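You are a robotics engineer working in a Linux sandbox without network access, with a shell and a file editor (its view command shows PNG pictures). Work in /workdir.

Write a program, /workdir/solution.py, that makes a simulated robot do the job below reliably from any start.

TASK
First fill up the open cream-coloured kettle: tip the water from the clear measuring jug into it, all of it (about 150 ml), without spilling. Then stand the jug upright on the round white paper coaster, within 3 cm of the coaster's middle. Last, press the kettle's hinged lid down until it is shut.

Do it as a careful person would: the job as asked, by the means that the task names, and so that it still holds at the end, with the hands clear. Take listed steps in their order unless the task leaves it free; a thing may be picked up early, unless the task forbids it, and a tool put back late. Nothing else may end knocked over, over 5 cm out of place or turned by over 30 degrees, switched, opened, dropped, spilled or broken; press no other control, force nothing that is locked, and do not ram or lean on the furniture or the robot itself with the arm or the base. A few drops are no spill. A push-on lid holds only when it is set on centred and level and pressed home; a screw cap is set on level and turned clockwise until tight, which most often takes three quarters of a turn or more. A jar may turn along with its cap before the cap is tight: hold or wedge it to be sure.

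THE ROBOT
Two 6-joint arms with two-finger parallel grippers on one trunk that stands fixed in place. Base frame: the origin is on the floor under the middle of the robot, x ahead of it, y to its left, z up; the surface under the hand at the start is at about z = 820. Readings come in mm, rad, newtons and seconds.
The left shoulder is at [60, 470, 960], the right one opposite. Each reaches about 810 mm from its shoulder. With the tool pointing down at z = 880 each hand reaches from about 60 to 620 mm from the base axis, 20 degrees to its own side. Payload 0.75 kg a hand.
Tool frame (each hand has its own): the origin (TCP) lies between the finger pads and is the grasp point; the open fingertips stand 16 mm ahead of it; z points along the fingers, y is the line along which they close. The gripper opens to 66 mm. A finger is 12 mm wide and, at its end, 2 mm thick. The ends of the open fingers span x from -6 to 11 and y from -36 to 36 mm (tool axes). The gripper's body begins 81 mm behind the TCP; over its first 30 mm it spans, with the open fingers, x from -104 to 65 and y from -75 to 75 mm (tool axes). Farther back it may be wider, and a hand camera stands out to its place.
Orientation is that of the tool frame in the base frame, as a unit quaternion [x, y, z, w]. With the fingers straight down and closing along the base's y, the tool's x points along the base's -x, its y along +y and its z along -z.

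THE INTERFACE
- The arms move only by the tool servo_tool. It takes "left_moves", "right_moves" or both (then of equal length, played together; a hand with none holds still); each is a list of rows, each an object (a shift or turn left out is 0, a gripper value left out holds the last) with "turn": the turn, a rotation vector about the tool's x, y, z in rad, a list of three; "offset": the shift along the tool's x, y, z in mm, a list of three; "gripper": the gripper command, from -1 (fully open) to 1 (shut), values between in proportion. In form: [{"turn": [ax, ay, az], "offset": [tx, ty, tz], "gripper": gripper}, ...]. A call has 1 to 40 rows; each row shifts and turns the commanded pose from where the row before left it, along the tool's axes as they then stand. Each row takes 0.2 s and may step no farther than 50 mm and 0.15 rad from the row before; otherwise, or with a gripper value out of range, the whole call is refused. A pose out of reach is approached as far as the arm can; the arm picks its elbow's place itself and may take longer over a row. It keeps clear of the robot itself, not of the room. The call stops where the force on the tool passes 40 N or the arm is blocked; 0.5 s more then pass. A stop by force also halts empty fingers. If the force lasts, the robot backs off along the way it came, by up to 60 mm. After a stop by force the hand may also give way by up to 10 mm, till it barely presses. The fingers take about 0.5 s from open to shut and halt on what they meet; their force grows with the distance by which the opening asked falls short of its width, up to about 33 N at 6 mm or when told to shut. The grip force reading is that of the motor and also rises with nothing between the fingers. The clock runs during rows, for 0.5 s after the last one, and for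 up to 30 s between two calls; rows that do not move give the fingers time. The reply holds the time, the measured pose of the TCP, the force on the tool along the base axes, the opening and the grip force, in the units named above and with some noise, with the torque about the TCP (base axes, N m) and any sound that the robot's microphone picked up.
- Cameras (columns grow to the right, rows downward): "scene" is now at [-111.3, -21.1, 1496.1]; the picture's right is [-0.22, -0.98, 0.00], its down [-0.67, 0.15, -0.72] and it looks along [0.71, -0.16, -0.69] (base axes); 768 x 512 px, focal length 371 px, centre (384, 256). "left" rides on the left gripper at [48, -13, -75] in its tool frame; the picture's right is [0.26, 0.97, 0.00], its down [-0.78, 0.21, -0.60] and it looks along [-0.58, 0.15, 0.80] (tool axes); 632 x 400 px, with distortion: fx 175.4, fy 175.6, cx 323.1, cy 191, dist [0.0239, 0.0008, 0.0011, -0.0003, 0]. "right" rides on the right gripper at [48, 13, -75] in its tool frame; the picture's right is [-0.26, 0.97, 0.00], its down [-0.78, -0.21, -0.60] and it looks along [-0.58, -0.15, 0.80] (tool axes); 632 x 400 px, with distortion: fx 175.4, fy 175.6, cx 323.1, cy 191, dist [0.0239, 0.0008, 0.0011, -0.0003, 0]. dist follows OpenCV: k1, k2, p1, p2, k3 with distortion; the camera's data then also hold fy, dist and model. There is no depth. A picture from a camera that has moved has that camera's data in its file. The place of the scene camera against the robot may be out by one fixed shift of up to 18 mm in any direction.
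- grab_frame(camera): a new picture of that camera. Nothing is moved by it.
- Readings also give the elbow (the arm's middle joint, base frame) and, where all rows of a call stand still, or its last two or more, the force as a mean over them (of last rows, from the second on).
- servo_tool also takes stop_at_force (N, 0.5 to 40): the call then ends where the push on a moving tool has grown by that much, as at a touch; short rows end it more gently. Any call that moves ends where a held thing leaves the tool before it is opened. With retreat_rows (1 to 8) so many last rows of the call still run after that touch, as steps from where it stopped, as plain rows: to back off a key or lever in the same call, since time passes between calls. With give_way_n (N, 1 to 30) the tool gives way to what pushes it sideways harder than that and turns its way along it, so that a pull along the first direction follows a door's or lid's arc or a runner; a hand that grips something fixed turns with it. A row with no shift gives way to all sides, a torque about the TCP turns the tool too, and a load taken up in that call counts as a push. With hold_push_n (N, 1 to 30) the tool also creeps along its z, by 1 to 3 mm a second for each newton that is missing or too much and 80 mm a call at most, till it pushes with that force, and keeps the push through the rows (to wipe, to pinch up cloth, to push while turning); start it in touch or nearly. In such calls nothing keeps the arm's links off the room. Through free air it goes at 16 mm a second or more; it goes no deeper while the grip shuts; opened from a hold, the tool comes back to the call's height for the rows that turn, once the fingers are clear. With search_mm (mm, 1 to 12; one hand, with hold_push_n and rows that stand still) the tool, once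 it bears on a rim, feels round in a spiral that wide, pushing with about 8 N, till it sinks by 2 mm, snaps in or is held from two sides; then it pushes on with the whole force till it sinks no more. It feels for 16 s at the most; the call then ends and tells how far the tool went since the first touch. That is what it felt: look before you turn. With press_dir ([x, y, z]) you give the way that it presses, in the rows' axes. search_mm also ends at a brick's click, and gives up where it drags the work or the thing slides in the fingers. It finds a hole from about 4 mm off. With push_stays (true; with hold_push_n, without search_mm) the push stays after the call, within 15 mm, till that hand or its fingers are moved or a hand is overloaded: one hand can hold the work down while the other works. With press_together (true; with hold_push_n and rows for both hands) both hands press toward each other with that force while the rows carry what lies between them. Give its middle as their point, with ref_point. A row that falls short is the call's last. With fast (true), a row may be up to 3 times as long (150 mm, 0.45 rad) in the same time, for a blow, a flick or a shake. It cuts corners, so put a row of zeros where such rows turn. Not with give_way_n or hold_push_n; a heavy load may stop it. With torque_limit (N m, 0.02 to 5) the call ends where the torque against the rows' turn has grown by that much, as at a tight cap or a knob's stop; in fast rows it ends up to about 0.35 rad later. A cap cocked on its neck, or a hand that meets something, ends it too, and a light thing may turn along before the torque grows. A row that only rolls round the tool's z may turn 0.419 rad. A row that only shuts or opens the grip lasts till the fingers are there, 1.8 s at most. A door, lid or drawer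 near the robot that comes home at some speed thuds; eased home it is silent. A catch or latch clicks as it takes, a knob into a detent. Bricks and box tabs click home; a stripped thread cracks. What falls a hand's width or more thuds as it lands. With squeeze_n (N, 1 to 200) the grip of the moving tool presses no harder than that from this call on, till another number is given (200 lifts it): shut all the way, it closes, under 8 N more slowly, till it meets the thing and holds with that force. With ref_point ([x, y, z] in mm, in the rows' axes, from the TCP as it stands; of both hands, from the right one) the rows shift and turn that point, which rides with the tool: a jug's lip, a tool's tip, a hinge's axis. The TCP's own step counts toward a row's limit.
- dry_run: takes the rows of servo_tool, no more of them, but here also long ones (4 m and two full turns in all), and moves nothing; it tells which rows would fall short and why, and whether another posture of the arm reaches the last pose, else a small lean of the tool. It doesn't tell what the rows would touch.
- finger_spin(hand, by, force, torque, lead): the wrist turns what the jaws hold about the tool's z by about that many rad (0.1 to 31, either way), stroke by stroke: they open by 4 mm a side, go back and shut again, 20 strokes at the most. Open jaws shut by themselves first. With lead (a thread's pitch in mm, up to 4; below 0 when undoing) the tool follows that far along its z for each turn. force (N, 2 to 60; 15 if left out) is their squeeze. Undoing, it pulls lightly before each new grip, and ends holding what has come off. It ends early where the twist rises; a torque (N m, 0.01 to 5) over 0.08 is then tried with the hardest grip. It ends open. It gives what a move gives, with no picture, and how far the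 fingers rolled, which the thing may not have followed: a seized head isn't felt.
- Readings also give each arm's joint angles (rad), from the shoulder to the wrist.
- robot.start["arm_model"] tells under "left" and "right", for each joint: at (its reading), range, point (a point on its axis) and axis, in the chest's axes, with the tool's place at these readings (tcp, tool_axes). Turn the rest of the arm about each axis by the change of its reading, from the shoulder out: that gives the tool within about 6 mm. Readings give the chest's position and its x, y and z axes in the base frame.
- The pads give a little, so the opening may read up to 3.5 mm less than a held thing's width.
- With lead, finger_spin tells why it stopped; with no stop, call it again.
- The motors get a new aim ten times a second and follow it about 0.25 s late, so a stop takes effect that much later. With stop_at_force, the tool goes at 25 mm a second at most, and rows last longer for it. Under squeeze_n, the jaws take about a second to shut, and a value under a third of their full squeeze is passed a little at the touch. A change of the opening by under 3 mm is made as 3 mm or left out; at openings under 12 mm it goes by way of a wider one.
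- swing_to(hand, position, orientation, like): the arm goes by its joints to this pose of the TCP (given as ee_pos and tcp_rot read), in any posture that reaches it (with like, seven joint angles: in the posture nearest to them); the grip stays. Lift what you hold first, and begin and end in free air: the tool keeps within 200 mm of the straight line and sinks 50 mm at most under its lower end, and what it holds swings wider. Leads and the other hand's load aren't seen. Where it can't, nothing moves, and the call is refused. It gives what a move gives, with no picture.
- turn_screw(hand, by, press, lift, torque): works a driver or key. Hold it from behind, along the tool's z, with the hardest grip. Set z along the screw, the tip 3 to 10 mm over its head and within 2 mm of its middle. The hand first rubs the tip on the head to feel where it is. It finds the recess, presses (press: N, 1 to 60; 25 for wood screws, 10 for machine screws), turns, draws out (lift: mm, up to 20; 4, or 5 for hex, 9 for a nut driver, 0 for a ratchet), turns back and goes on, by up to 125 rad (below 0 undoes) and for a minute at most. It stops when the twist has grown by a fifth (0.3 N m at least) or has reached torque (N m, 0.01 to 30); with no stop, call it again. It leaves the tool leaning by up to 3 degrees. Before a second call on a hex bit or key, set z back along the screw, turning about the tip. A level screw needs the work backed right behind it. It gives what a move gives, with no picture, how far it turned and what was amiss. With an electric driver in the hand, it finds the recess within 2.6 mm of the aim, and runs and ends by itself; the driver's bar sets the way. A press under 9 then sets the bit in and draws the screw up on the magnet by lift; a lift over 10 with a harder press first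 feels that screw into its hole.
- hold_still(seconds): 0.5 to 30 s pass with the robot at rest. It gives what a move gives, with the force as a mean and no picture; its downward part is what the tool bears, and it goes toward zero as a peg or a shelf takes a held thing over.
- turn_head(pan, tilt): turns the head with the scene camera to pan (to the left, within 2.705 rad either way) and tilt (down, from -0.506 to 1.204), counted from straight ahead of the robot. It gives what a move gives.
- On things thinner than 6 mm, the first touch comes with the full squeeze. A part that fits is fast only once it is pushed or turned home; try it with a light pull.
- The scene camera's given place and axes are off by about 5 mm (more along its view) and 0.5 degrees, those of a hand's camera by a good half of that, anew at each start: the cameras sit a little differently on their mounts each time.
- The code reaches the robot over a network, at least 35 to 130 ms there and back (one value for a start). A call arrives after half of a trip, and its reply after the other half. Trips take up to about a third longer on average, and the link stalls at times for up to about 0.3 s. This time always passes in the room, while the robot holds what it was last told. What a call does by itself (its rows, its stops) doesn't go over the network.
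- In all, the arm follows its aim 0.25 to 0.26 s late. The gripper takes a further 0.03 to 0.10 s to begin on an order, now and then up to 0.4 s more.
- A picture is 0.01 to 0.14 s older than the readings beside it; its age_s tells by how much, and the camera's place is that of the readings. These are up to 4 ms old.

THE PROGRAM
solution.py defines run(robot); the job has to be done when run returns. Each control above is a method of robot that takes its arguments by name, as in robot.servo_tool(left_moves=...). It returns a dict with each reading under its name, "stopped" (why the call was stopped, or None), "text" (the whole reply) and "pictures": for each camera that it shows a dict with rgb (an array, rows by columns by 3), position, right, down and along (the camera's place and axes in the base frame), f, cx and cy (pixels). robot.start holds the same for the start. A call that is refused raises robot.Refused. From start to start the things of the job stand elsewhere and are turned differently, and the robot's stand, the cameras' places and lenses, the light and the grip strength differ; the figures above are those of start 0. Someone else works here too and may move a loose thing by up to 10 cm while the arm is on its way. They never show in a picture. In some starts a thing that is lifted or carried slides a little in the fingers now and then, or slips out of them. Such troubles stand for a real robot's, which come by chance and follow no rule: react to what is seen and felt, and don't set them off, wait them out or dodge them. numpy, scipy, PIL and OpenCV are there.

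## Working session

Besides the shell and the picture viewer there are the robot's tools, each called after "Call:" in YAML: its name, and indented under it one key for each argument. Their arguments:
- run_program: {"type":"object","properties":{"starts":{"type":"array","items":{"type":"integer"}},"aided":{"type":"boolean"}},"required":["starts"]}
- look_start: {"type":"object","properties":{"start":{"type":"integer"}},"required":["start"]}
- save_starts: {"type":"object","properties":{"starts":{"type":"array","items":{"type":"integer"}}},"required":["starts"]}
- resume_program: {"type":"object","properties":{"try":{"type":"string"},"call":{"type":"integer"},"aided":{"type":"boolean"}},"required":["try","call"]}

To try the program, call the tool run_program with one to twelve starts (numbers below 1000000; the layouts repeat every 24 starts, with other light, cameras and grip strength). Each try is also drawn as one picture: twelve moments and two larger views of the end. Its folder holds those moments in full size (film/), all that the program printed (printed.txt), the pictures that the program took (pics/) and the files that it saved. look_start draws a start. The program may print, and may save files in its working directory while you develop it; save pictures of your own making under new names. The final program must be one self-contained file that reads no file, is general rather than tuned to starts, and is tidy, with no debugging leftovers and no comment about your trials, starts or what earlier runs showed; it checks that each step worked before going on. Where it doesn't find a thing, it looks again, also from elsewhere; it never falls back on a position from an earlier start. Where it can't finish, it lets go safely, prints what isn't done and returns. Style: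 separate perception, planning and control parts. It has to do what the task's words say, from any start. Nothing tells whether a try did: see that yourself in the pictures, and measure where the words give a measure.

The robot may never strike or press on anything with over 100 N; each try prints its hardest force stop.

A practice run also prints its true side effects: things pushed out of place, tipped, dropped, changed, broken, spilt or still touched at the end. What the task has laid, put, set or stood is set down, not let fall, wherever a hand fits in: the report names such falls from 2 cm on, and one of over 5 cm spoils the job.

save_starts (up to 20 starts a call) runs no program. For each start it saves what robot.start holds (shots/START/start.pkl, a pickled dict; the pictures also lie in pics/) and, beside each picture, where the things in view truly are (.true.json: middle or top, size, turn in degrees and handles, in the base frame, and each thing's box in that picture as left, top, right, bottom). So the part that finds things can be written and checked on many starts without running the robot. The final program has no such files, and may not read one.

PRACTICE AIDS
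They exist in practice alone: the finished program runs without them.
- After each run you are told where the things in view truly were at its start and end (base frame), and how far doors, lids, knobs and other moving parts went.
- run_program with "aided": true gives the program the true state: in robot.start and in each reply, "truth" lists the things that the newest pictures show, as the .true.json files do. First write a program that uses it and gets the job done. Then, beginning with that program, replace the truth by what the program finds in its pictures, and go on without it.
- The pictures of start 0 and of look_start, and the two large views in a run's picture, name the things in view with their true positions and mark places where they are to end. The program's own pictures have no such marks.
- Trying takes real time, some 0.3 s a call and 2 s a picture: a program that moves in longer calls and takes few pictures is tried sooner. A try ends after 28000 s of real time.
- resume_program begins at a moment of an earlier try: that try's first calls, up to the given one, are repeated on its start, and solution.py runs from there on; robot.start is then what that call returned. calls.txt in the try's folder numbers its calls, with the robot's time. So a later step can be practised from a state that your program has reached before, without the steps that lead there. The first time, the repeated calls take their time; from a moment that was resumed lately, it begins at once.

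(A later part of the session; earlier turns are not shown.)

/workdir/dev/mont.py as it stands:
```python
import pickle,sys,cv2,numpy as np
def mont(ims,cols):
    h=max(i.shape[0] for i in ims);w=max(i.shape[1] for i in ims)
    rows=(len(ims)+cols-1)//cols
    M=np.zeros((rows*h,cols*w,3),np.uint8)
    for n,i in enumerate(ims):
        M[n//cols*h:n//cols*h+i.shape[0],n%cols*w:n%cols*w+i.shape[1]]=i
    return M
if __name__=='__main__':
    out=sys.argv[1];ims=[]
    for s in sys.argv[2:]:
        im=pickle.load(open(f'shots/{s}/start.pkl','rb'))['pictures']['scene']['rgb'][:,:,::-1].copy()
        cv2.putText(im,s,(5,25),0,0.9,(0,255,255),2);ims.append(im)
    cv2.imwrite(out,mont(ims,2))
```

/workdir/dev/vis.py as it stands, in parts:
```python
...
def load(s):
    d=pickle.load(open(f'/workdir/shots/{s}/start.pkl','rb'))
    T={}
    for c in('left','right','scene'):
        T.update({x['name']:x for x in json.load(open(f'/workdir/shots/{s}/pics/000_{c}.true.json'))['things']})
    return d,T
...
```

```bash
cd /workdir && cat src/d_plan.py
```

```text
# ======================================================================================
# Planning: the arm
# ======================================================================================

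HANDS = ("left", "right")
SHOULDER = {"left": np.array([60.0, 470.0, 960.0]), "right": np.array([60.0, -470.0, 960.0])}
UPPER_ARM, FOREARM, HAND, ELBOW_CRANK = 305.8, 300.0, 200.0, 0.196
JOINT_LOW = np.array([-3.05, -1.81, 0.03, -3.05, -1.83, -3.05])
JOINT_HIGH = np.array([3.05, 1.22, 3.10, 3.05, 2.19, 3.05])
WRIST_TO_TOOL = shift([HAND, 0, 0]) @ turn(1, np.pi / 2)

# Balls (x, y, z, radius) that cover the hand, in the tool frame, and points that cover the jug.
FINGER_BALLS = np.array([(0, side * y, z, r) for side in (-1, 1)
                         for y, z, r in ((19, 10, 7), (24, -15, 12), (30, -45, 20))], float)
BODY_BALLS = np.array([(x, y, -93, 17) for x in (-17, 17) for y in (-60, -30, 0, 30, 60)]
                      + [(-80, 0, -108, 30), (-48, 0, -115, 20), (50, 13, -85, 17), (50, -13, -85, 17),
                         (0, 0, -130, 38), (0, 0, -165, 38), (0, 0, -200, 42)], float)
JUG_POINTS = np.concatenate([jug_wall(np.arange(n) * 2 * np.pi / n, np.full(n, z))
                             for z, n in ((0, 10), (45, 10), (90, 10), (120, 12), (JUG_HEIGHT, 20))])


def other(hand):
    return HANDS[hand == "left"]


def tool_pose(hand, q):
    """Forward kinematics; q is waist, shoulder, elbow, forearm roll, wrist pitch and tool roll."""
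    waist, shoulder, elbow, roll, pitch, spin = np.moveaxis(q, -1, 0)
    return (shift(SHOULDER[hand]) @ turn(2, waist) @ turn(1, shoulder + ELBOW_CRANK - np.pi / 2)
            @ shift([UPPER_ARM, 0, 0]) @ turn(1, elbow - ELBOW_CRANK) @ shift([FOREARM, 0, 0])
            @ turn(0, roll) @ turn(1, pitch) @ turn(0, spin) @ WRIST_TO_TOOL)


def posture(hand, tool):
    """Inverse kinematics, elbow up: the joint angles, the elbow's place and the shoulder-to-wrist span."""
    wrist = tool @ inverse(WRIST_TO_TOOL)
    v = place(wrist) - SHOULDER[hand]
    span = norm(v)
    bend = np.arccos(np.clip((span ** 2 - UPPER_ARM ** 2 - FOREARM ** 2) / (2 * UPPER_ARM * FOREARM), -1, 1))
    waist = np.arctan2(v[..., 1], v[..., 0])
    slope = (np.arctan2(np.hypot(v[..., 0], v[..., 1]), v[..., 2])
             - np.arctan2(FOREARM * np.sin(bend), UPPER_ARM + FOREARM * np.cos(bend)))
    m = turn(1, np.pi / 2 - slope - bend) @ turn(2, -waist) @ wrist
    q = np.stack([waist, slope - ELBOW_CRANK, bend + ELBOW_CRANK, np.arctan2(m[..., 1, 0], -m[..., 2, 0]),
                  np.arccos(np.clip(m[..., 0, 0], -1, 1)), np.arctan2(m[..., 0, 1], m[..., 0, 2])], -1)
    elbow = SHOULDER[hand] + UPPER_ARM * (np.sin(slope)[..., None] * toward(waist) + np.cos(slope)[..., None] * UP)
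    return q, elbow, span


def joint_room(hand, tool):
    """Room is a margin on a common scale: 1 and more is easy, below 0 is impossible."""
    q, _, span = posture(hand, tool)
    to_limit = np.minimum(q - JOINT_LOW, JOINT_HIGH - q).min(-1)
    return np.minimum.reduce([(597 - span) / 22, (to_limit - 0.05) / 0.2, (q[..., 4] - 0.2) / 0.25])


def gap_room(gap):
    return (gap - 3) / 22


def arm_balls(hand, tool):
    """Middles and radii of balls that cover the fingers, the hand and the forearm, in that order."""
    balls = np.concatenate([FINGER_BALLS, BODY_BALLS])
    wrist = place(tool) - HAND * tool[..., :3, 2]
    share = np.array([0.15, 0.3, 0.45, 0.6, 0.8, 1.0])[:, None]
    forearm = wrist[..., None, :] + share * (posture(hand, tool)[1] - wrist)[..., None, :]
    return np.concatenate([apply(tool, balls[:, :3]), forearm], -2), np.r_[balls[:, 3], np.full(len(share), 42.0)]


class Space:
    """What one arm has to keep clear of: kettle, standing jug, counter, trunk and the other arm."""

    def __init__(self, hand, kettle, jug=None, other_tool=None, opening=LID_OPEN):
        self.hand, self.kettle, self.jug, self.opening = hand, kettle, jug, opening
        self.other_arm = None if other_tool is None else arm_balls(other(hand), other_tool)

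    def from_things(self, points):
        local = apply(inverse(self.kettle), points)
        gap = from_kettle_body(local)
        if self.opening is not None:
            gap = np.minimum(gap, from_lid(local, self.opening))
        if self.other_arm is not None:
            for middle, radius in zip(self.other_arm[0][1::3], self.other_arm[1][1::3]):
                gap = np.minimum(gap, norm(points - middle) - radius - 45)
        return gap

    def room(self, tool, held=None, gripping=None):
        """Room at tool poses; held is the tool's pose in the jug it carries, gripping the jug it is taking."""
        balls, radii = arm_balls(self.hand, tool)
        trunk = np.hypot(balls[..., 0] + 120, balls[..., 1]) - 90
        gap = np.minimum.reduce([self.from_things(balls), balls[..., 2] - COUNTER - 8, trunk]) - radii
        if gripping is not None:
            n = len(FINGER_BALLS)
            to_jug = from_jug(apply(inverse(gripping), balls[..., n:, :])) - radii[n:] + 10
            gap[..., n:] = np.minimum(gap[..., n:], to_jug)
        elif self.jug is not None and held is None:
            gap = np.minimum(gap, from_jug(apply(inverse(self.jug), balls)) - radii)
        gap = gap.min(-1)
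        if held is not None:
            gap = np.minimum(gap, self.from_things(apply(tool @ inverse(held), JUG_POINTS)).min(-1))
        return np.minimum(joint_room(self.hand, tool), gap_room(gap))

    def search_path(self, start, end, spread, to_tool, held=None, bounds=None):
        """Bend the straight way from start to end until it has room. Returns the tool's path and its least room."""
        rng = np.random.default_rng(0)
        middle = np.array([start + (end - start) / 3, start + (end - start) * 2 / 3])
        spread = np.array([spread, spread], float)
        best = middle
        for _ in range(6):
            controls = middle + spread * rng.normal(size=(70, 2, len(start))) * rng.uniform(0.2, 1.2, (70, 1, 1))
            controls[0] = best
            if bounds is not None:
                controls = np.clip(controls, *bounds)
            paths = to_tool(bezier(start, controls, end))
            room = self.room(paths, held)
            strides = np.abs(np.diff(posture(self.hand, paths)[0], axis=1))
            room[:, 1:] = np.minimum(room[:, 1:], (0.9 - strides.max(-1)) / 0.3)
            length = norm(np.diff(place(paths), axis=1)).sum(1) + 60 * strides.sum((1, 2))
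            wanted = np.minimum(1.4, np.minimum(room[0, 0], room[0, -1]) + 4 * np.sin(np.linspace(0, np.pi, room.shape[1])))
            short = np.maximum(wanted - room, 0)
            order = np.argsort((short ** 2).sum(1) + 5 * short.max(1) + length / 400)
            best, middle = controls[order[0]], controls[order[:7]].mean(0)
            spread = 0.5 * spread + 0.6 * controls[order[:7]].std(0)
            if short[order[0]].max() < 0.15:
                break
        return paths[order[0]], room[order[0], 2:-1].min()

    def free_path(self, start, end):
        """A way for the empty hand, planned in the joints."""
        a, b = posture(self.hand, start)[0], posture(self.hand, end)[0]
        return self.search_path(a, b, [0.3, 0.5, 0.4, 0.3, 0.4, 0.2], lambda q: tool_pose(self.hand, q))

    def carry_path(self, held, start, end):
        """A way for the held jug between two of its poses that never tips it farther than it is at one of them."""
        pivot = shift(place(held))
        a, b = (np.r_[place(jug @ pivot), jug_angles(jug)] for jug in (start, end))
        bounds = (np.array([-np.inf, -np.inf, min(a[2], b[2]), -np.inf, -0.1, -0.35]),
                  np.array([np.inf, np.inf, np.inf, np.inf, max(a[4], b[4], 0.1), 0.35]))

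        def to_tool(v):
            return shift(v[..., :3]) @ turn(2, v[..., 3]) @ turn(1, v[..., 4]) @ turn(0, v[..., 5]) @ inverse(pivot) @ held

        swing = wrap(b[3] - a[3])
        found = []
        for swing in [swing] + [swing - 2 * np.pi * np.sign(swing)] * int(abs(swing) > 2.3):
            b[3] = a[3] + swing
            found.append(self.search_path(a, b, [110, 110, 130, 0.4, 0.3, 0.12], to_tool, held, bounds))
        return max(found, key=lambda path_and_room: path_and_room[1])


def jug_angles(jug):
    """Heading, tip toward the spout and sideways roll; good for any tip."""
    side = jug[:3, 1]
    yaw, roll = np.arctan2(-side[0], side[1]), np.arcsin(side[2])
    rest = turn(2, -yaw) @ jug @ turn(0, -roll)
    tip = np.arctan2(rest[0, 2], rest[0, 0])
    return yaw, tip, np.arctan2(*(turn(1, -tip) @ turn(2, -yaw) @ jug)[[2, 1], 1])


def bezier(start, controls, end, count=20):
    t = np.linspace(0, 1, count)[:, None]
    return ((1 - t) ** 3 * start + 3 * t * (1 - t) ** 2 * controls[:, None, 0]
            + 3 * t ** 2 * (1 - t) * controls[:, None, 1] + t ** 3 * end)


# ======================================================================================
# Planning: grips, pour and hand-overs
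# ======================================================================================

Grip = namedtuple("Grip", "pose on_handle cost")       # pose: the tool in the jug's frame
Pour = namedtuple("Pour", "azimuth lip margin")        # lip: its place in the kettle's frame
Move = namedtuple("Move", "hand grip target")          # take the jug and stand it at target

APPROACH, LIFT = 65.0, 25.0
POUR_START, POUR_END = 45 * DEG, 103 * DEG
STREAM_SPEED, STREAM_RADIUS = 300.0, 8.0
HAND_OVER_COST, EXTRA_MOVE_COST, HOPELESS = 0.15, 0.4, -3.0

HANDLE_GRIPS = [Grip(shift([HANDLE_X, 0, 102]) @ pointing(side * np.pi / 2, dip * DEG, roll) @ shift([0, 0, 3]), True, cost)
                for side in (-1, 1) for roll in (0, np.pi) for dip, cost in ((2, 0.1), (12, 0), (25, 0), (40, 0.15))]
RIM_GRIPS = [Grip(turn(2, at * DEG) @ shift([JUG_TOP - 2, 0, JUG_HEIGHT - 14]) @ turn(1, 4 * DEG)
                  @ pointing(-np.pi / 2, (90 + slant) * DEG, roll), False, 0.5 + abs(slant) / 200)
             for at in (-130, -95, -60, 60, 95, 130) for slant in (-30, 0, 30) for roll in (0, np.pi)]


def grip_poses(grips):
    return np.array([grip.pose for grip in grips])


def take_room(space, jugs, grips):
    """Room for taking (or leaving) standing jugs with each of the grips: jugs x grips."""
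    jugs = jugs[..., None, None, :, :]
    tools = jugs @ grip_poses(grips)[:, None] @ shift(vec(0, 0, [0, -APPROACH / 2, -APPROACH]))
    lifted = shift(LIFT * UP) @ tools[..., 0, :, :]
    return np.minimum(space.room(tools, gripping=jugs).min(-1), joint_room(space.hand, lifted))


def pour_poses(kettle, azimuth, lip, tips):
    """The jug's poses at these tips; its lip starts higher, so that its belly clears the kettle's rim."""
    rise = np.interp(tips, [45 * DEG, 62 * DEG, 80 * DEG], [30, 12, 0])
    rise = np.maximum(rise - np.maximum(lip[..., None, 2] - KETTLE_HEIGHT - 40, 0), 0)
    lips = apply(kettle, lip[..., None, :] + rise[..., None] * UP)
    return shift(lips) @ turn(2, azimuth) @ turn(1, tips) @ shift(-JUG_LIP)


POUR_TIPS = np.array([POUR_START, 60 * DEG, 75 * DEG, 90 * DEG, POUR_END])


def pour_options(kettle):
    """For each direction, the place for the lip that leaves most margin to the lid and to the mouth's edge."""
    lips = np.array(list(itertools.product(np.arange(-40, 1, 5.0), np.arange(-20, 21, 5.0),
                                           KETTLE_HEIGHT + np.array([30, 42, 55, 70]))))
    fall = lips[:, 2] - KETTLE_HEIGHT
    options = []
    for relative in np.arange(-100, 101, 10) * DEG:
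        points = apply(pour_poses(np.eye(4), relative, lips, POUR_TIPS), JUG_POINTS)
        gap = np.minimum(from_kettle_body(points), from_lid(points)).min((-1, -2))
        landing = lips + STREAM_SPEED * np.sqrt(2 * (fall + 10) / 9810)[:, None] * toward(relative)
        inside = KETTLE_MOUTH - STREAM_RADIUS - np.maximum(norm(lips[:, :2]), norm(landing[:, :2]))
        margin = np.minimum(gap, inside) - 0.03 * fall
        best = margin.argmax()
        options.append(Pour(heading(kettle) + relative, lips[best], margin[best]))
    return options


def pour_worth(space, options, grips):
    """How good it is to pour with each grip in each of the ways: grips x options."""
    jugs = np.array([pour_poses(space.kettle, o.azimuth, o.lip, POUR_TIPS) for o in options])
    tools = jugs[None] @ grip_poses(grips)[:, None, None]
    strides = np.abs(np.diff(posture(space.hand, tools)[0], axis=2)).max((-1, -2))
    room = np.minimum(space.room(tools).min(-1), (1.2 - strides) / 0.4)
    return joined(room, np.array([(o.margin - 8) / 20 for o in options]))


def way_to_pour(space, grip, jug, pour):
    start = pour_poses(space.kettle, pour.azimuth, pour.lip, POUR_TIPS)[0]
    return space.carry_path(grip.pose, jug, start)


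def first_that_holds(ranked, true_worth, tries=8):
    """Check (hoped worth, choice) pairs, best first, until no unchecked one can beat the best checked."""
    best = (HOPELESS, None)
    for hoped, choice in sorted(ranked, key=lambda pair: -pair[0])[:tries]:
        if hoped < best[0] + 0.08:
            break
        best = max(best, (hoped + joined(true_worth(choice) + 0.2) - 1, choice), key=lambda pair: pair[0])
    return best


def joined(*rooms):
    """The worth of steps that all have to work: each tight one takes some off, an impossible one spoils it."""
    return 1 - sum(np.maximum(1 - r, 0) ** 2 + 10 * (r < 0) for r in rooms)


def costs(grips):
    return np.array([grip.cost for grip in grips])


def standing_poses(spots, kettle):
    """The jug on each of these spots in every heading, where it is well clear of the kettle."""
    yaws = np.arange(24) * 15 * DEG
    poses = standing(spots[:, None, 0], spots[:, None, 1], yaws[None, :], COUNTER).reshape(-1, 4, 4)
    points = np.concatenate([JUG_POINTS[::2], [(HANDLE_X, 0, 40), (HANDLE_X, 0, 130)]])
    return poses[from_kettle_body(apply(inverse(kettle) @ poses, points)).min(-1) > 25]


def move_effort(jug, targets):
    return norm(place(targets) - place(jug)) / 1500 + np.abs(wrap(heading(targets) - heading(jug))) / 25


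def carry_room(space, grip, start, end):
    lift = shift(LIFT * UP)
    return space.carry_path(grip.pose, lift @ start, lift @ end)[1]


def best_move(spaces, jug, targets, worth_there):
    """The best Move of the standing jug to one of the targets; worth_there(hand, grips) is targets x grips."""
    grips, ranked = HANDLE_GRIPS + RIM_GRIPS, []
    for hand, space in spaces.items():
        here = take_room(space, jug, grips)
        usable = [grip for grip, room in zip(grips, here) if room > 0]
        if usable:
            worth = (worth_there(hand, usable) + joined(here[here > 0]) - 1 - costs(usable)
                     - move_effort(jug, targets)[:, None])
            ranked += [(worth[t, g], Move(hand, usable[g], targets[t]))
                       for g in range(len(usable)) for t in np.argsort(-worth[:, g])[:2]]
    return first_that_holds(ranked, lambda move: carry_room(spaces[move.hand], move.grip, jug, move.target), 14)


def best_stopover(spaces, jug, targets, worth):
    """The best Move to one of these poses on the counter, from which the job goes on with the given worth."""
    keep = np.argsort(move_effort(jug, targets) - worth)[:50]
    targets, worth = targets[keep], worth[keep] - EXTRA_MOVE_COST
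    return best_move(spaces, jug, targets, lambda hand, grips:
                     worth[:, None] + joined(take_room(spaces[hand], targets, grips)) - 1)


def plan_pour(jug, kettle, spots, may_move):
    """A Move without target, to pour with; or one that brings the jug to where it can be poured from; or None."""
    spaces = {hand: Space(hand, kettle) for hand in HANDS}
    options = pour_options(kettle)
    pouring, ranked = {}, []
    for hand, cost in zip(HANDS, (0, HAND_OVER_COST)):
        pouring[hand] = pour_worth(spaces[hand], options, HANDLE_GRIPS) - costs(HANDLE_GRIPS)[:, None] - cost
        worth = pouring[hand] + joined(take_room(spaces[hand], jug, HANDLE_GRIPS))[:, None] - 1
        ranked += [(worth[g, o], (hand, HANDLE_GRIPS[g], options[o]))
                   for g in range(len(HANDLE_GRIPS)) for o in np.argsort(-worth[g])[:2]]
    direct, choice = first_that_holds(ranked, lambda c: way_to_pour(spaces[c[0]], c[1], shift(LIFT * UP) @ jug, c[2])[1])
    if may_move and direct < 1 - EXTRA_MOVE_COST - HAND_OVER_COST - 0.15:
        targets = standing_poses(spots, kettle)
        worth = np.full(len(targets), -np.inf)
        for hand in HANDS:
            by_grip = pouring[hand].max(1)
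            good = np.argsort(-by_grip)[:6]
            there = joined(take_room(spaces[hand], targets, [HANDLE_GRIPS[i] for i in good])) - 1
            worth = np.maximum(worth, (there + by_grip[good]).max(1))
        staged, move = best_stopover(spaces, jug, targets, worth)
        if staged > direct:
            return move
    return choice and Move(choice[0], choice[1], None)


def choose_pour(space, grip, jug):
    """The best way to pour from the jug in the hand, or None."""
    options = pour_options(space.kettle)
    worth = pour_worth(space, options, [grip])[0]
    return first_that_holds(list(zip(worth, options)), lambda pour: way_to_pour(space, grip, jug, pour)[1])[1]


def on_coaster(coaster):
    return standing(coaster[0], coaster[1], np.arange(36) * 10 * DEG, COUNTER)


def coaster_worth(space, coaster, grips):
    """For each heading on the coaster and each grip; the hand had better stay on the robot's side of it."""
    targets = on_coaster(coaster)
    hands = place(targets[:, None] @ grip_poses(grips) @ shift([0, 0, -100]))
    return joined(take_room(space, targets, grips)) - np.maximum(hands[..., 0] - coaster[0] + 90, 0) / 150


def plan_onto_coaster(space, grip, jug, coaster):
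    """The pose on the coaster for the jug in this hand, or None if the hand does not get there with ease."""
    targets = on_coaster(coaster)
    worth = coaster_worth(space, coaster, [grip])[:, 0] - move_effort(jug, targets) / 3
    worth, target = first_that_holds(list(zip(worth, targets)), lambda target: carry_room(space, grip, jug, target))
    return target if worth > 0 else None


def plan_hand_over(space, grip, jug, coaster, spots):
    """A pose on the counter for the jug in this hand, if possible one from which the other hand can go on."""
    helper = Space(other(space.hand), space.kettle)
    targets = standing_poses(spots, space.kettle)
    worth = joined(take_room(space, targets, [grip])[:, 0]) - norm(place(targets)[:, :2] - spots[0]) / 1500
    keep = np.argsort(-worth)[:120]
    targets, worth = targets[keep], worth[keep] - move_effort(jug, targets[keep]) / 3
    grips = HANDLE_GRIPS + RIM_GRIPS[::3]
    onward = 1 if coaster is None else coaster_worth(helper, coaster, grips).max(0)
    worth += np.maximum((joined(take_room(helper, targets, grips)) + onward - costs(grips)).max(1) - 2, -1.5)
    return first_that_holds(list(zip(worth, targets)), lambda target: carry_room(space, grip, jug, target), 20)[1]


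def plan_to_coaster(jug, kettle, coaster, spots):
    """A Move that stands the jug on the coaster, or else one that brings it within the other hand's reach; or None."""
    spaces = {hand: Space(hand, kettle) for hand in HANDS}
    move = best_move(spaces, jug, on_coaster(coaster), lambda hand, grips: coaster_worth(spaces[hand], coaster, grips))[1]
    if move is None:
        targets = standing_poses(spots, kettle)
        worth = np.max([(joined(take_room(space, targets, HANDLE_GRIPS)) - 1
                         + coaster_worth(space, coaster, HANDLE_GRIPS).max(0)).max(1) for space in spaces.values()], 0)
        move = best_stopover(spaces, jug, targets, worth)[1]
    return move


# ======================================================================================
# Planning: the lid and places to look from
# ======================================================================================

FINGERTIP = 16.0
PUSH_RADIUS, PUSH_SIDE, LID_TOP = 82.0, 32.0, 8.0
PUSH_ANGLES = np.array([108, 95, 82, 70, 55, 40, 25, 12, 0]) * DEG


def lid_push_poses(kettle, orientation, side, openings):
    """Tool poses with the shut fingers' tips on the lid, beside its knob, at these openings of the lid."""
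    tips = place(kettle @ lid_frame(openings) @ shift([PUSH_RADIUS, side * PUSH_SIDE, LID_TOP]))
    return shift(tips) @ orientation @ shift([0, 0, -FINGERTIP])


def plan_lid(kettle, jug, tools, opening):
    """Hand, tool orientation and side of the knob for pushing the lid shut, or None."""
    angles = itertools.product(np.arange(-180, 180, 15), (45, 55, 65, 78), (0, 90, 180, -90))
    azimuth, dip, roll = np.array(list(angles)).T * DEG
    orientations = pointing(azimuth, dip, roll)
    openings = np.minimum(PUSH_ANGLES, opening + PUSH_ANGLES[0] - LID_OPEN)
    count, ranked = len(FINGER_BALLS), []
    for hand, side in itertools.product(HANDS, (-1, 1)):
        poses = lid_push_poses(kettle, orientations[:, None], side, openings)
        balls, radii = arm_balls(hand, poses)
        local = apply(inverse(kettle), balls)
        gap = from_kettle_body(local[..., count:, :]) - radii[count:]
        for i, angle in enumerate(openings):
            gap[:, i] = np.minimum(gap[:, i], from_lid(local[:, i, count:], min(angle, opening)) - radii[count:])
        shaft = apply(inverse(kettle) @ poses[:, 0], vec(0, 0, [10, -15, -40]))
        shaft_gap = (from_lid(shaft, opening) - [6, 10, 18]).min(-1)
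        room = np.minimum(joint_room(hand, poses), gap_room(gap.min(-1))).min(-1)
        worth = joined(room - 0.3, gap_room(shaft_gap) + 0.2) - np.cos(dip) / 2 - np.abs(roll) / 30
        ranked += [(worth[i], (hand, orientations[i], side)) for i in np.argsort(-worth)[:4]]

    def way_room(choice):
        hand, orientation, side = choice
        start = shift(40 * UP) @ lid_push_poses(kettle, orientation, side, openings[0])
        return Space(hand, kettle, jug, tools[other(hand)], opening).free_path(tools[hand], start)[1]

    return first_that_holds(ranked, way_room)[1]
```

```bash
cd /workdir && cat src/e_ctrl.py dev/aid.py dev/e3.py dev/e4.py
```

```text
# ======================================================================================
# Control
# ======================================================================================

class Trouble(Exception):
    """A step did not work."""


def resample(path, speed, spin):
    """Poses 0.2 s apart along a path, starting and ending gently."""
    steps = untwist(inverse(path[:-1]) @ path[1:])
    effort = np.r_[0, np.cumsum(np.maximum(norm(steps[:, :3]) / speed, norm(steps[:, 3:]) / spin) + 1e-6)]
    count = int(np.ceil(effort[-1] / 0.2)) + 2
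    pace = np.minimum(np.minimum(np.arange(1, count + 1), np.arange(count, 0, -1)), 3)
    at = np.interp(np.cumsum(pace) / pace.sum() * effort[-1], effort, np.arange(len(path)))
    index = np.minimum(at.astype(int), len(path) - 2)
    return path[index] @ twist(steps[index] * (at - index)[:, None])


def gap_between(pose, goal):
    """Shift and turn, in the base axes, that take a pose to the goal."""
    return np.r_[place(goal) - place(pose), Rotation.from_matrix(goal[:3, :3] @ pose[:3, :3].T).as_rotvec()]


def nudged(poses, by):
    """Poses shifted and turned about their own origins, in the base axes."""
    change = twist(by)
    result = np.array(np.broadcast_arrays(poses, change)[0])
    result[..., :3, :3] = change[..., :3, :3] @ poses[..., :3, :3]
    result[..., :3, 3] += place(change)
    return result


class Rig:
    """The robot's arms, head and cameras. It tracks the commanded poses, which the soft arms trail."""

    def __init__(self, robot):
        self.robot, self.state = robot, robot.start
        self.aim = {hand: self.tool(hand) for hand in HANDS}
        self.home = dict(self.aim)

    def tool(self, hand):
        pose = shift(self.state[hand + "_ee_pos"])
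        pose[:3, :3] = Rotation.from_quat(self.state[hand + "_tcp_rot"]).as_matrix()
        return pose

    def width(self, hand):
        return self.state[hand + "_grip_width"]

    def squeeze(self, hand):
        return self.state[hand + "_finger_force"]

    def force(self, hand):
        return np.array(self.state[hand + "_contact_force"])

    def lag(self, hand):
        return gap_between(self.tool(hand), self.aim[hand])

    def picture(self, camera):
        return self.robot.grab_frame(camera=camera)["pictures"][camera]

    def wait(self, seconds):
        self.state = self.robot.hold_still(seconds=seconds)

    def play(self, hand, aims, opening=None, **options):
        """Send commanded poses, one a row. Returns why the arm stopped or fell short, or None."""
        for first in range(0, len(aims), 40):
            part = aims[first:first + 40]
            steps = untwist(inverse(np.concatenate([self.aim[hand][None], part[:-1]])) @ part)
            rows = [{"offset": step[:3].tolist(), "turn": step[3:].tolist()} for step in steps]
            if opening is not None:
                rows[0]["gripper"] = float(np.clip(1 - opening / 33, -1, 1))
            self.state = self.robot.servo_tool(**{hand + "_moves": rows}, **options)
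            self.aim[hand] = part[-1]
            why = self.state["stopped"] or ("out of reach" if "out of reach" in self.state["text"] else None)
            if why:
                self.aim[hand] = self.tool(hand)
                return why
        return None

    def follow(self, hand, path, speed=160.0, spin=0.55, keep_lag=0.0, opening=None, **options):
        """Lead the tool from where it is along the path; keep_lag is the share of its present lag to allow for."""
        path = np.concatenate([self.tool(hand)[None], np.reshape(path, (-1, 4, 4))])
        poses = resample(path, speed, spin)
        share = np.linspace(1, keep_lag, len(poses) + 1)[1:, None]
        return self.play(hand, nudged(poses, share * self.lag(hand)), opening, **options)

    def settle(self, hand, goal, within=2.5, tries=4):
        """Correct the command until the reading is at the goal."""
        for _ in range(tries):
            if norm(gap_between(self.tool(hand), goal) * [1, 1, 1, 120, 120, 120]) < within:
                break
            why = self.follow(hand, goal, speed=60, spin=0.3, keep_lag=1.0)
            if why:
                return why
        return None

    def set_fingers(self, hand, opening):
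        self.play(hand, np.array([self.aim[hand]] * 4), opening)
import pickle
class Spy:
    """Records every call, for offline work."""
    def __init__(s,robot):
        s.r=robot; s.start=robot.start; s.Refused=robot.Refused; s.log=[('start','',{},robot.start)]; s.tag=''
    def __getattr__(s,n):
        def f(**k):
            d=getattr(s.r,n)(**k); s.log.append((n,s.tag,k,d))
            if 'clock' in d:
                extra=[l for l in d['text'].split('\n') if not l.startswith(('left_','right_','chest','head','clock','left joints','right joints'))]
                if extra or d['stopped']: print('     NOTE',len(s.log)-1,d['stopped'],extra)
            return d
        return f
    def truth(s,name,fresh=False):
        for n,t,k,d in s.log[::-1]:
            for x in (d.get('truth') or []):
                if x['name']==name: return x
            if fresh and d.get('truth'): return None
    def save(s): pickle.dump(s.log,open('log.pkl','wb'))
def true_kettle(k): return standing(*k['centre'][:2],k['yaw']*DEG,820)@shift([-31.5,0,0])
def true_jug(j,guess=None):
    c,h=np.array(j['centre']),np.array(j['handles'][0])
    if guess is None: return standing(c[0],c[1],j['yaw']*DEG+np.pi,c[2]-72.5)@shift([11.5,0,0])
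    from scipy.optimize import least_squares
    def P(v): return nudged(guess,np.r_[0,0,0,v])
    def f(v):
        R=P(v)[:3,:3]
        yaw=np.arctan2(-R[1,0],-R[0,0])
        return np.r_[R@[-80,0,7.5]-(h-c),(np.arccos(R[2,2])/DEG-j['tilt'])*1.5,wrap(yaw-j['yaw']*DEG)/DEG*np.hypot(R[0,0],R[1,0])*1.5,v*3]
    J=P(least_squares(f,np.zeros(3)).x); J[:3,3]=c-J[:3,:3]@[-11.5,0,72.5]; return J
def rr(v,n=0): return np.round(np.asarray(v,float),n).tolist()
def looking_pose(hand, space, target, avoid_az=None):
    az,dip,dist=[x.ravel() for x in np.meshgrid(np.arange(-180,180,10)*DEG,np.array([15,30,45])*DEG,[190,230,280])]
    P=shift(target)@pointing(az,dip)@shift(vec(-48,0,-dist))
    room=np.minimum(space.room(P),1.5)
    sc=room*2-abs(np.cos(az-avoid_az))*2-abs(np.cos(az-np.arctan2(target[1],target[0]+110)))-dist/300-dip
    return P[sc.argmax()]
def run(robot):
    robot=Spy(robot); rig=Rig(robot)
    def shot(tag,*cams):
        robot.tag=tag
        for c in cams: rig.picture(c)
    def rep(tag,h,goal):
        print(tag,h,'t',rig.state['clock'],'err',rr(gap_between(goal,rig.tool(h))*[1,1,1,57,57,57],1),'lag',rr(rig.lag(h)*[1,1,1,57,57,57],1),'F',rr(rig.force(h)),'w',rig.width(h),rig.squeeze(h))
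    def dev(h,held):
        Jr=rig.tool(h)@inverse(held); Jt=true_jug(robot.truth('measuring jug'),Jr)
        print('      true-read at tcp',rr(gap_between(Jr@held,Jt@held)*[1,1,1,57,57,57],1),'lip',rr(apply(Jt,JUG_LIP[None])[0]-apply(Jr,JUG_LIP[None])[0]),'tilt',rr(lean(Jt)/DEG)); return Jr,Jt
    def take(h,g,K):
        J=true_jug(robot.truth('measuring jug')); G=J@g.pose; pre=G@shift([0,0,-APPROACH-10])
        path,room=Space(h,K,J).free_path(rig.tool(h),pre); print('free room',room)
        rig.follow(h,path,speed=200,spin=0.65,opening=36 if g.on_handle else 50); rep('pre',h,pre); shot('pre',h,'scene')
        J2=true_jug(robot.truth('measuring jug')); print('   moved',rr(place(J2)-place(J)),rr((heading(J2)-heading(J))/DEG))
        mid=G@shift([0,0,-35]); rig.follow(h,mid,speed=60,keep_lag=1); rep('mid',h,mid); rig.settle(h,mid); rep('mid',h,mid); shot('mid',h)
        rig.follow(h,G,speed=50,keep_lag=1); rep('at',h,G); shot('at',h)
        rig.set_fingers(h,0); rep('shut',h,G); shot('shut',h,'scene')
        held=g.pose; dev(h,held)
        up=shift(LIFT*UP)@G; rig.follow(h,shift(15*UP)@up,speed=50); rep('lift',h,up); shot('lift',h,'scene'); dev(h,held)
        return held
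    def put(h,held,K,T):
        S=Space(h,K); path,room=S.carry_path(held,rig.tool(h)@inverse(held),shift((LIFT+15)*UP)@T); print('carry room',room)
        rig.follow(h,path,speed=130,spin=0.45,keep_lag=0.5); rep('above',h,path[-1]); goal=shift(LIFT*UP)@T@held; rig.settle(h,goal); rep('above',h,goal)
        shot('above',h,'scene'); dev(h,held)
        goal=shift(-5*UP)@T@held; rig.follow(h,goal,speed=30); rep('down',h,goal); shot('down','scene'); dev(h,held)
        rig.set_fingers(h,36); rep('open',h,goal)
        rig.follow(h,goal@shift([0,0,-APPROACH]),speed=70,keep_lag=1); shot('off',h,'scene'); J=true_jug(robot.truth('measuring jug')); print('   stands',rr(place(J)-place(T)))
        path,room=Space(h,K,J).free_path(rig.tool(h),rig.home[h]); rig.follow(h,path,speed=200,spin=0.65,opening=66); shot('home','scene')
    try:
        J=true_jug(robot.truth('measuring jug')); K=true_kettle(robot.truth('kettle')); spots=place(J)[None,:2]
        m=plan_pour(J,K,spots,True)
        if m.target is not None:
            put(m.hand,take(m.hand,m.grip,K),K,m.target); J=true_jug(robot.truth('measuring jug')); m=plan_pour(J,K,spots,False)
        h,g=m.hand,m.grip; held=take(h,g,K); K=true_kettle(robot.truth('kettle')); S=Space(h,K)
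        Jh=rig.tool(h)@inverse(held); po=choose_pour(S,g,Jh); print('pour',rr(wrap(po.azimuth-heading(K))/DEG),po.lip,po.margin)
        path,room=way_to_pour(S,g,Jh,po); print('room',room)
        rig.follow(h,path,speed=130,spin=0.45,keep_lag=0.5); rep('entry',h,path[-1]); rig.settle(h,path[-1]); rep('entry',h,path[-1])
        o=other(h); So=Space(o,K,None,path[-1]); V=looking_pose(o,So,apply(K,np.array([[0,0,240.]]))[0],po.azimuth)
        pth,room=So.free_path(rig.tool(o),V); print('observer',rr(place(V)),room); rig.follow(o,pth,speed=200,spin=0.65)
        fix=np.zeros(6)
        tips=np.r_[45,45,55,np.arange(60,104,6)]*DEG
        for a,b in zip(tips[:-1],tips[1:]):
            ps=nudged(pour_poses(K,po.azimuth,po.lip,np.linspace(a,b,4)[1:])@held,fix)
            rig.follow(h,ps,speed=40,spin=0.12,keep_lag=1); rep('tip%d'%round(b/DEG),h,ps[-1]); shot('tip%d'%round(b/DEG),o,'scene',*([h] if b<60*DEG else []))
            Jr,Jt=dev(h,held); lip=apply(inverse(K)@Jt,JUG_LIP[None])[0]; print('      lip in kettle frame',rr(lip))
            fix[:3]=apply(Jr,JUG_LIP[None])[0]-apply(Jt,JUG_LIP[None])[0]
        rig.wait(2); shot('end',o,'scene')
        rig.follow(h,nudged(pour_poses(K,po.azimuth,po.lip,np.linspace(b,45*DEG,10)[1:])@held,fix),speed=80,spin=0.4,keep_lag=0.8); shot('back',o,'scene')
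        pth,room=Space(o,K,None,rig.tool(h)).free_path(rig.tool(o),rig.home[o]); rig.follow(o,pth,speed=200,spin=0.65)
        c=robot.truth('right coaster'); c=c and np.array(c['top'])
        Jh=rig.tool(h)@inverse(held); T=plan_onto_coaster(S,g,Jh,c)
        if T is None:
            T=plan_hand_over(S,g,Jh,c,spots); put(h,held,K,T); J=true_jug(robot.truth('measuring jug')); m=plan_to_coaster(J,K,c,spots); h=m.hand; held=take(h,m.grip,K); T=m.target
        put(h,held,K,T)
    finally:
        robot.save()
def run(robot):
    robot=Spy(robot); rig=Rig(robot)
    def rep(tag,h,goal):
        robot.tag=tag; rig.picture('scene'); l=robot.truth('kettle lid'); k=robot.truth('kettle')
        print(tag,h,'t',rig.state['clock'],'err',rr(gap_between(goal,rig.tool(h))*[1,1,1,57,57,57],1),'F',rr(rig.force(h)),'lid',l['now'],k['centre'],k['yaw'])
    try:
        rig.picture('scene'); K=true_kettle(robot.truth('kettle')); J=true_jug(robot.truth('measuring jug'))
        h,O,side=plan_lid(K,J,{x:rig.tool(x) for x in HANDS},LID_OPEN); print(h,O[:3,2],side)
        P=lid_push_poses(K,O,side,PUSH_ANGLES); st=shift(40*UP)@P[0]
        path,room=Space(h,K,J).free_path(rig.tool(h),st); print(room)
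        rig.follow(h,path,speed=200,spin=0.65,opening=0); rep('st',h,st); rig.picture(h)
        rig.follow(h,P[0],speed=60); rep('p0',h,P[0]); rig.picture(h)
        for a,p in list(zip(PUSH_ANGLES,P))[1:]:
            rig.follow(h,p,speed=35,keep_lag=0); rep('a%d'%round(a/DEG),h,p)
        for dz in (4,8,14,20,30):
            g=shift(-dz*UP)@P[-1]; rig.play(h,blend(rig.aim[h],g,3)); rep('d%d'%dz,h,g)
            if robot.truth('kettle lid')['now']<0.3: break
        rig.follow(h,shift(80*UP)@P[-1],speed=60); rep('up',h,P[-1]); rig.picture(h); rig.wait(2); rep('up2',h,P[-1])
    finally:
        robot.save()
```

```bash
cd /workdir && cat dev/vis.py dev/ld.py dev/feas.py dev/show.py; ls shots shots/0 shots/0/pics; cat shots/0/pics/*scene*.true.json
```

```text
import numpy as np,cv2,pickle,json
from scipy.spatial.transform import Rotation as Rot
from mont import mont
def project(pic,P):
    P=np.asarray(P,float)-np.asarray(pic['position'])
    x=P@pic['right'];y=P@pic['down'];z=P@pic['along']
    z=np.maximum(z,1e-3);x=x/z;y=y/z
    if 'dist' in pic:
        k1,k2,p1,p2,k3=pic['dist'];r=x*x+y*y;g=1+k1*r+k2*r*r+k3*r**3
        x,y=x*g+2*p1*x*y+p2*(r+2*x*x),y*g+p1*(r+2*y*y)+2*p2*x*y
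    return np.stack([pic['f']*x+pic['cx'],pic.get('fy',pic['f'])*y+pic['cy']],-1)
def ray(pic,uv):
    uv=np.asarray(uv,float).reshape(-1,1,2)
    K=np.array([[pic['f'],0,pic['cx']],[0,pic.get('fy',pic['f']),pic['cy']],[0,0,1]])
    n=cv2.undistortPoints(uv,K,np.asarray(pic.get('dist',np.zeros(5)),float))[:,0]
    return n[:,:1]*pic['right']+n[:,1:]*pic['down']+pic['along']
def onz(pic,uv,z):
    r=ray(pic,uv);p=np.asarray(pic['position']);return p+r*((z-p[2])/r[:,2:])
def load(s):
    d=pickle.load(open(f'/workdir/shots/{s}/start.pkl','rb'))
    T={}
    for c in('left','right','scene'):
        T.update({x['name']:x for x in json.load(open(f'/workdir/shots/{s}/pics/000_{c}.true.json'))['things']})
    return d,T
def Rz(a): return Rot.from_rotvec([0,0,a]).as_matrix()
def circle(r,z,n=60,x=0):
    a=np.linspace(0,2*np.pi,n);return np.c_[x+r*np.cos(a),r*np.sin(a),np.full(n,z)]
def overlay(pic,curves,centre,R,Z,gain=1.3,dots=False):
    im=pic['rgb'][:,:,::-1];c=np.round(centre).astype(int)
    M=np.array([[Z,0,-(c[0]-R)*Z],[0,Z,-(c[1]-R)*Z]],float)
    o=cv2.warpAffine(np.ascontiguousarray(im),M,(2*R*Z,2*R*Z),flags=cv2.INTER_CUBIC);o=np.clip(o*gain,0,255).astype(np.uint8)
    for P in curves:
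        uv=(project(pic,P)-0.5-(c-R))*Z
        uv=np.clip(uv,-1e4,1e4)
        if dots:
            for u in uv: cv2.circle(o,(int(u[0]),int(u[1])),1,(0,0,255),-1)
        else: cv2.polylines(o,[np.round(uv*8).astype(np.int32)],False,(0,0,255),1,cv2.LINE_AA,3)
    return o
import sys,glob,time;sys.path.insert(0,'/workdir/dev')
exec(''.join(open(f).read() for f in sorted(glob.glob('/workdir/src/[a-y]_*.py'))))
import vis,pickle,json
def layout(s):
    T={}
    for k in (s%24,s%24+24):
        if k<40: T.update(vis.load(k)[1])
    j,k=T['measuring jug'],T['kettle']
    J=standing(j['centre'][0],j['centre'][1]+11.5,np.pi/2,820);K=standing(*k['centre'][:2],k['yaw']*DEG,820)@shift([-31.5,0,0])
    c=T.get('right coaster',{}).get('top',[600,250,820])
    return J,K,np.array(c),T
from ld import *
def spots_of(J,K):
    p=place(J)[:2];g=np.array([(x,y) for x in(0,-50,-100,50,100,150) for y in (0,-60,-120,30)])+p
    return g[g[:,0]>=min(p[0],place(K)[0])]
def gi(g): return [i for i,x in enumerate(HANDLE_GRIPS+RIM_GRIPS) if x is g][0]
def ds(J): return (place(J)[:2].round().tolist(),round(heading(J)/DEG))
for s in map(int,sys.argv[1:] or range(24)):
  J,K,c,T=layout(s);t=time.time();out=[];sp=spots_of(J,K)
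  try:
    p=plan_pour(J,K,sp,True)
    if p.target is not None:
        out.append(f'STAGE {p.hand} g{gi(p.grip)} {ds(J)}->{ds(p.target)}');J=p.target;p=plan_pour(J,K,sp,False)
    h,g,_=p;S=Space(h,K);JL=shift(25*UP)@J;po=choose_pour(S,g,JL);w=pour_worth(S,[po],[g])[0,0]
    P0=pour_poses(K,po.azimuth,po.lip,POUR_TIPS)[0]
    path,room=S.carry_path(g.pose,JL,P0)
    out.append(f'pour {h} g{gi(g)} take {take_room(S,J,[g])[0]:.1f} w{w:.2f} m{po.margin:.0f} route {room:.1f}')
    tg=plan_onto_coaster(S,g,P0,c)
    if tg is None:
        tg=plan_hand_over(S,g,P0,c,sp);out.append(f'down {ds(tg)}')
        m=plan_to_coaster(tg,K,c,sp);out.append(f'{m.hand} g{gi(m.grip)} {ds(m.target)}')
    else: out.append(f'coaster {ds(tg)}')
  except Exception as e: out.append(repr(e))
  print(s,' | '.join(out),round(time.time()-t,1))
import sys;from vis import *
# show.py run out cols zoom R tag:cam ...
run,out,cols,Z,R=sys.argv[1:6];Z=float(Z);R=int(R)
import glob
L=pickle.load(open(glob.glob(f'/workdir/runs/{run}_*/log.pkl')[0],'rb'));ims=[]
for spec in sys.argv[6:]:
    tag,cam,*r=spec.split(':')
    ps=[(d['pictures'][cam],d) for n,t,k,d in L if t==tag and cam in d.get('pictures',{})]
    p,d=ps[int(r[0]) if r else 0];im=p['rgb'][:,:,::-1]
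    if R:
        k=[x for x in L[0][3]['truth'] if x['name']=='kettle'][0]
        c=project(p,np.array(k['centre'])+[0,0,140]);im=cv2.getRectSubPix(np.ascontiguousarray(im),(2*R,2*R),tuple(map(float,c)))
    im=cv2.resize(im,None,fx=Z,fy=Z,interpolation=cv2.INTER_CUBIC);cv2.putText(im,spec,(5,20),0,0.6,(0,255,255),1);ims.append(im)
cv2.imwrite('/workdir/dev/'+out,mont(ims,int(cols)))
shots:
0
1
10
11
12
13
14
15
16
17
18
19
2
20
21
22
23
24
25
26
27
28
29
3
30
31
32
33
34
35
36
37
38
39
4
5
6
7
8
9

shots/0:
pics
start.pkl

shots/0/pics:
000_left.json
000_left.png
000_left.true.json
000_right.json
000_right.png
000_right.true.json
000_scene.json
000_scene.png
000_scene.true.json
{"time_s": 0.0, "things": [{"name": "measuring jug", "centre": [370.0, 144.0, 892.0], "size": [173.0, 120.0, 145.0], "yaw": -90.0, "tilt": 0, "foot_top_z": [820.0, 965.0], "handles": [[370.0, 64.0, 900.0]], "box": [184, 280, 292, 371]}, {"name": "kettle", "centre": [475.0, -147.0, 918.0], "size": [219.0, 156.0, 196.0], "yaw": 11.0, "tilt": 0, "foot_top_z": [820.0, 1016.0], "handles": [[567.0, -130.0, 933.0]], "box": [352, 213, 420, 323]}, {"name": "right coaster", "top": [661.0, 212.0, 820.0], "size": [96.0, 96.0], "yaw": -172.0}, {"name": "kettle lid", "centre": [496.0, -143.0, 1076.0], "handles": [[517.0, -139.0, 1096.0]], "moves": "turns", "axis": [-0.19, 0.98, 0.0], "pivot": [504.0, -142.0, 1019.0], "now": 81.8, "shut_open": [0.0, 82.0], "box": [346, 168, 403, 216]}, {"name": "cleaning cloth", "centre": [447.0, 348.0, 823.0], "corners": [[557.0, 456.0, 823.0], [337.0, 463.0, 823.0], [331.0, 245.0, 823.0], [551.0, 238.0, 823.0]], "top_z": 825.0, "own_corners": [[337.0, 463.0, 823.0], [331.0, 245.0, 823.0], [551.0, 238.0, 823.0], [557.0, 456.0, 823.0]], "lies_open": 1.0, "box": [77, 290, 215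, 396]}, {"name": "mirror cloth", "centre": [447.0, 608.0, 823.0], "corners": [[557.0, 715.0, 823.0], [337.0, 723.0, 823.0], [330.0, 506.0, 823.0], [550.0, 498.0, 823.0]], "top_z": 825.0, "own_corners": [[337.0, 723.0, 823.0], [330.0, 506.0, 823.0], [550.0, 498.0, 823.0], [557.0, 715.0, 823.0]], "lies_open": 1.0, "box": [0, 310, 94, 411]}, {"name": "mug", "centre": [630.0, 440.0, 867.0], "size": [116.0, 78.0, 95.0], "yaw": -20.0, "tilt": 0, "foot_top_z": [820.0, 915.0], "handles": [[680.0, 422.0, 875.0]], "box": [86, 244, 144, 298]}]}
```

View /workdir/shots/0/pics/000_scene.png

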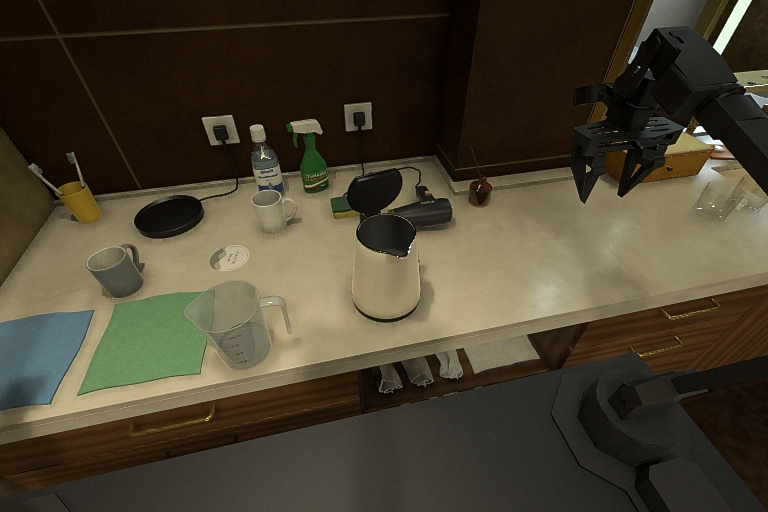

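```bash
cd /workdir/dev && cat mont.py crop.py && python3 - <<'E'
from vis import *
ims=[]
for s in range(0,24):
    d,T=load(s);p=d['pictures']['scene']
    ims.append(cv2.resize(p['rgb'][:,:,::-1],None,fx=0.62,fy=0.62,interpolation=cv2.INTER_AREA))
cv2.imwrite('m1.png',mont(ims[:12],3));cv2.imwrite('m2.png',mont(ims[12:],3))
print(d['pictures']['scene'].keys(), d['pictures']['left'].keys(), d.keys())
E
```

```text
import pickle,sys,cv2,numpy as np
def mont(ims,cols):
    h=max(i.shape[0] for i in ims);w=max(i.shape[1] for i in ims)
    rows=(len(ims)+cols-1)//cols
    M=np.zeros((rows*h,cols*w,3),np.uint8)
    for n,i in enumerate(ims):
        M[n//cols*h:n//cols*h+i.shape[0],n%cols*w:n%cols*w+i.shape[1]]=i
    return M
if __name__=='__main__':
    out=sys.argv[1];ims=[]
    for s in sys.argv[2:]:
        im=pickle.load(open(f'shots/{s}/start.pkl','rb'))['pictures']['scene']['rgb'][:,:,::-1].copy()
        cv2.putText(im,s,(5,25),0,0.9,(0,255,255),2);ims.append(im)
    cv2.imwrite(out,mont(ims,2))
import pickle,sys,cv2,numpy as np,json
from mont import mont
out=sys.argv[1];name=sys.argv[2];R=int(sys.argv[3]);Z=int(sys.argv[4]);ims=[]
for s in sys.argv[5:]:
    im=pickle.load(open(f'shots/{s}/start.pkl','rb'))['pictures']['scene']['rgb'][:,:,::-1].copy()
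    t={x['name']:x for x in json.load(open(f'shots/{s}/pics/000_scene.true.json'))['things']}[name]
    b=t['box'];cx=(b[0]+b[2])//2;cy=(b[1]+b[3])//2-(20 if name=='kettle' else 0)
    c=cv2.getRectSubPix(im,(2*R,2*R),(cx,cy));c=cv2.resize(c,None,fx=Z,fy=Z,interpolation=cv2.INTER_CUBIC)
    c=np.clip(c*1.3,0,255).astype(np.uint8)
    cv2.putText(c,s,(5,25),0,0.9,(0,255,255),2);ims.append(c)
cv2.imwrite(out,mont(ims,3))
dict_keys(['position', 'right', 'down', 'along', 'f', 'cx', 'cy', 'age_s', 'rgb']) dict_keys(['position', 'right', 'down', 'along', 'f', 'cx', 'cy', 'fy', 'dist', 'model', 'age_s', 'rgb']) dict_keys(['stopped', 'text', 'clock', 'left_ee_pos', 'left_tcp_rot', 'left_contact_force', 'left_torque', 'left_grip_width', 'left_finger_force', 'left_joint angles', 'left_elbow', 'right_ee_pos', 'right_tcp_rot', 'right_contact_force', 'right_torque', 'right_grip_width', 'right_finger_force', 'right_joint angles', 'right_elbow', 'chest position', 'chest axes', 'head pan, tilt', 'pictures', 'arm_model'])
```

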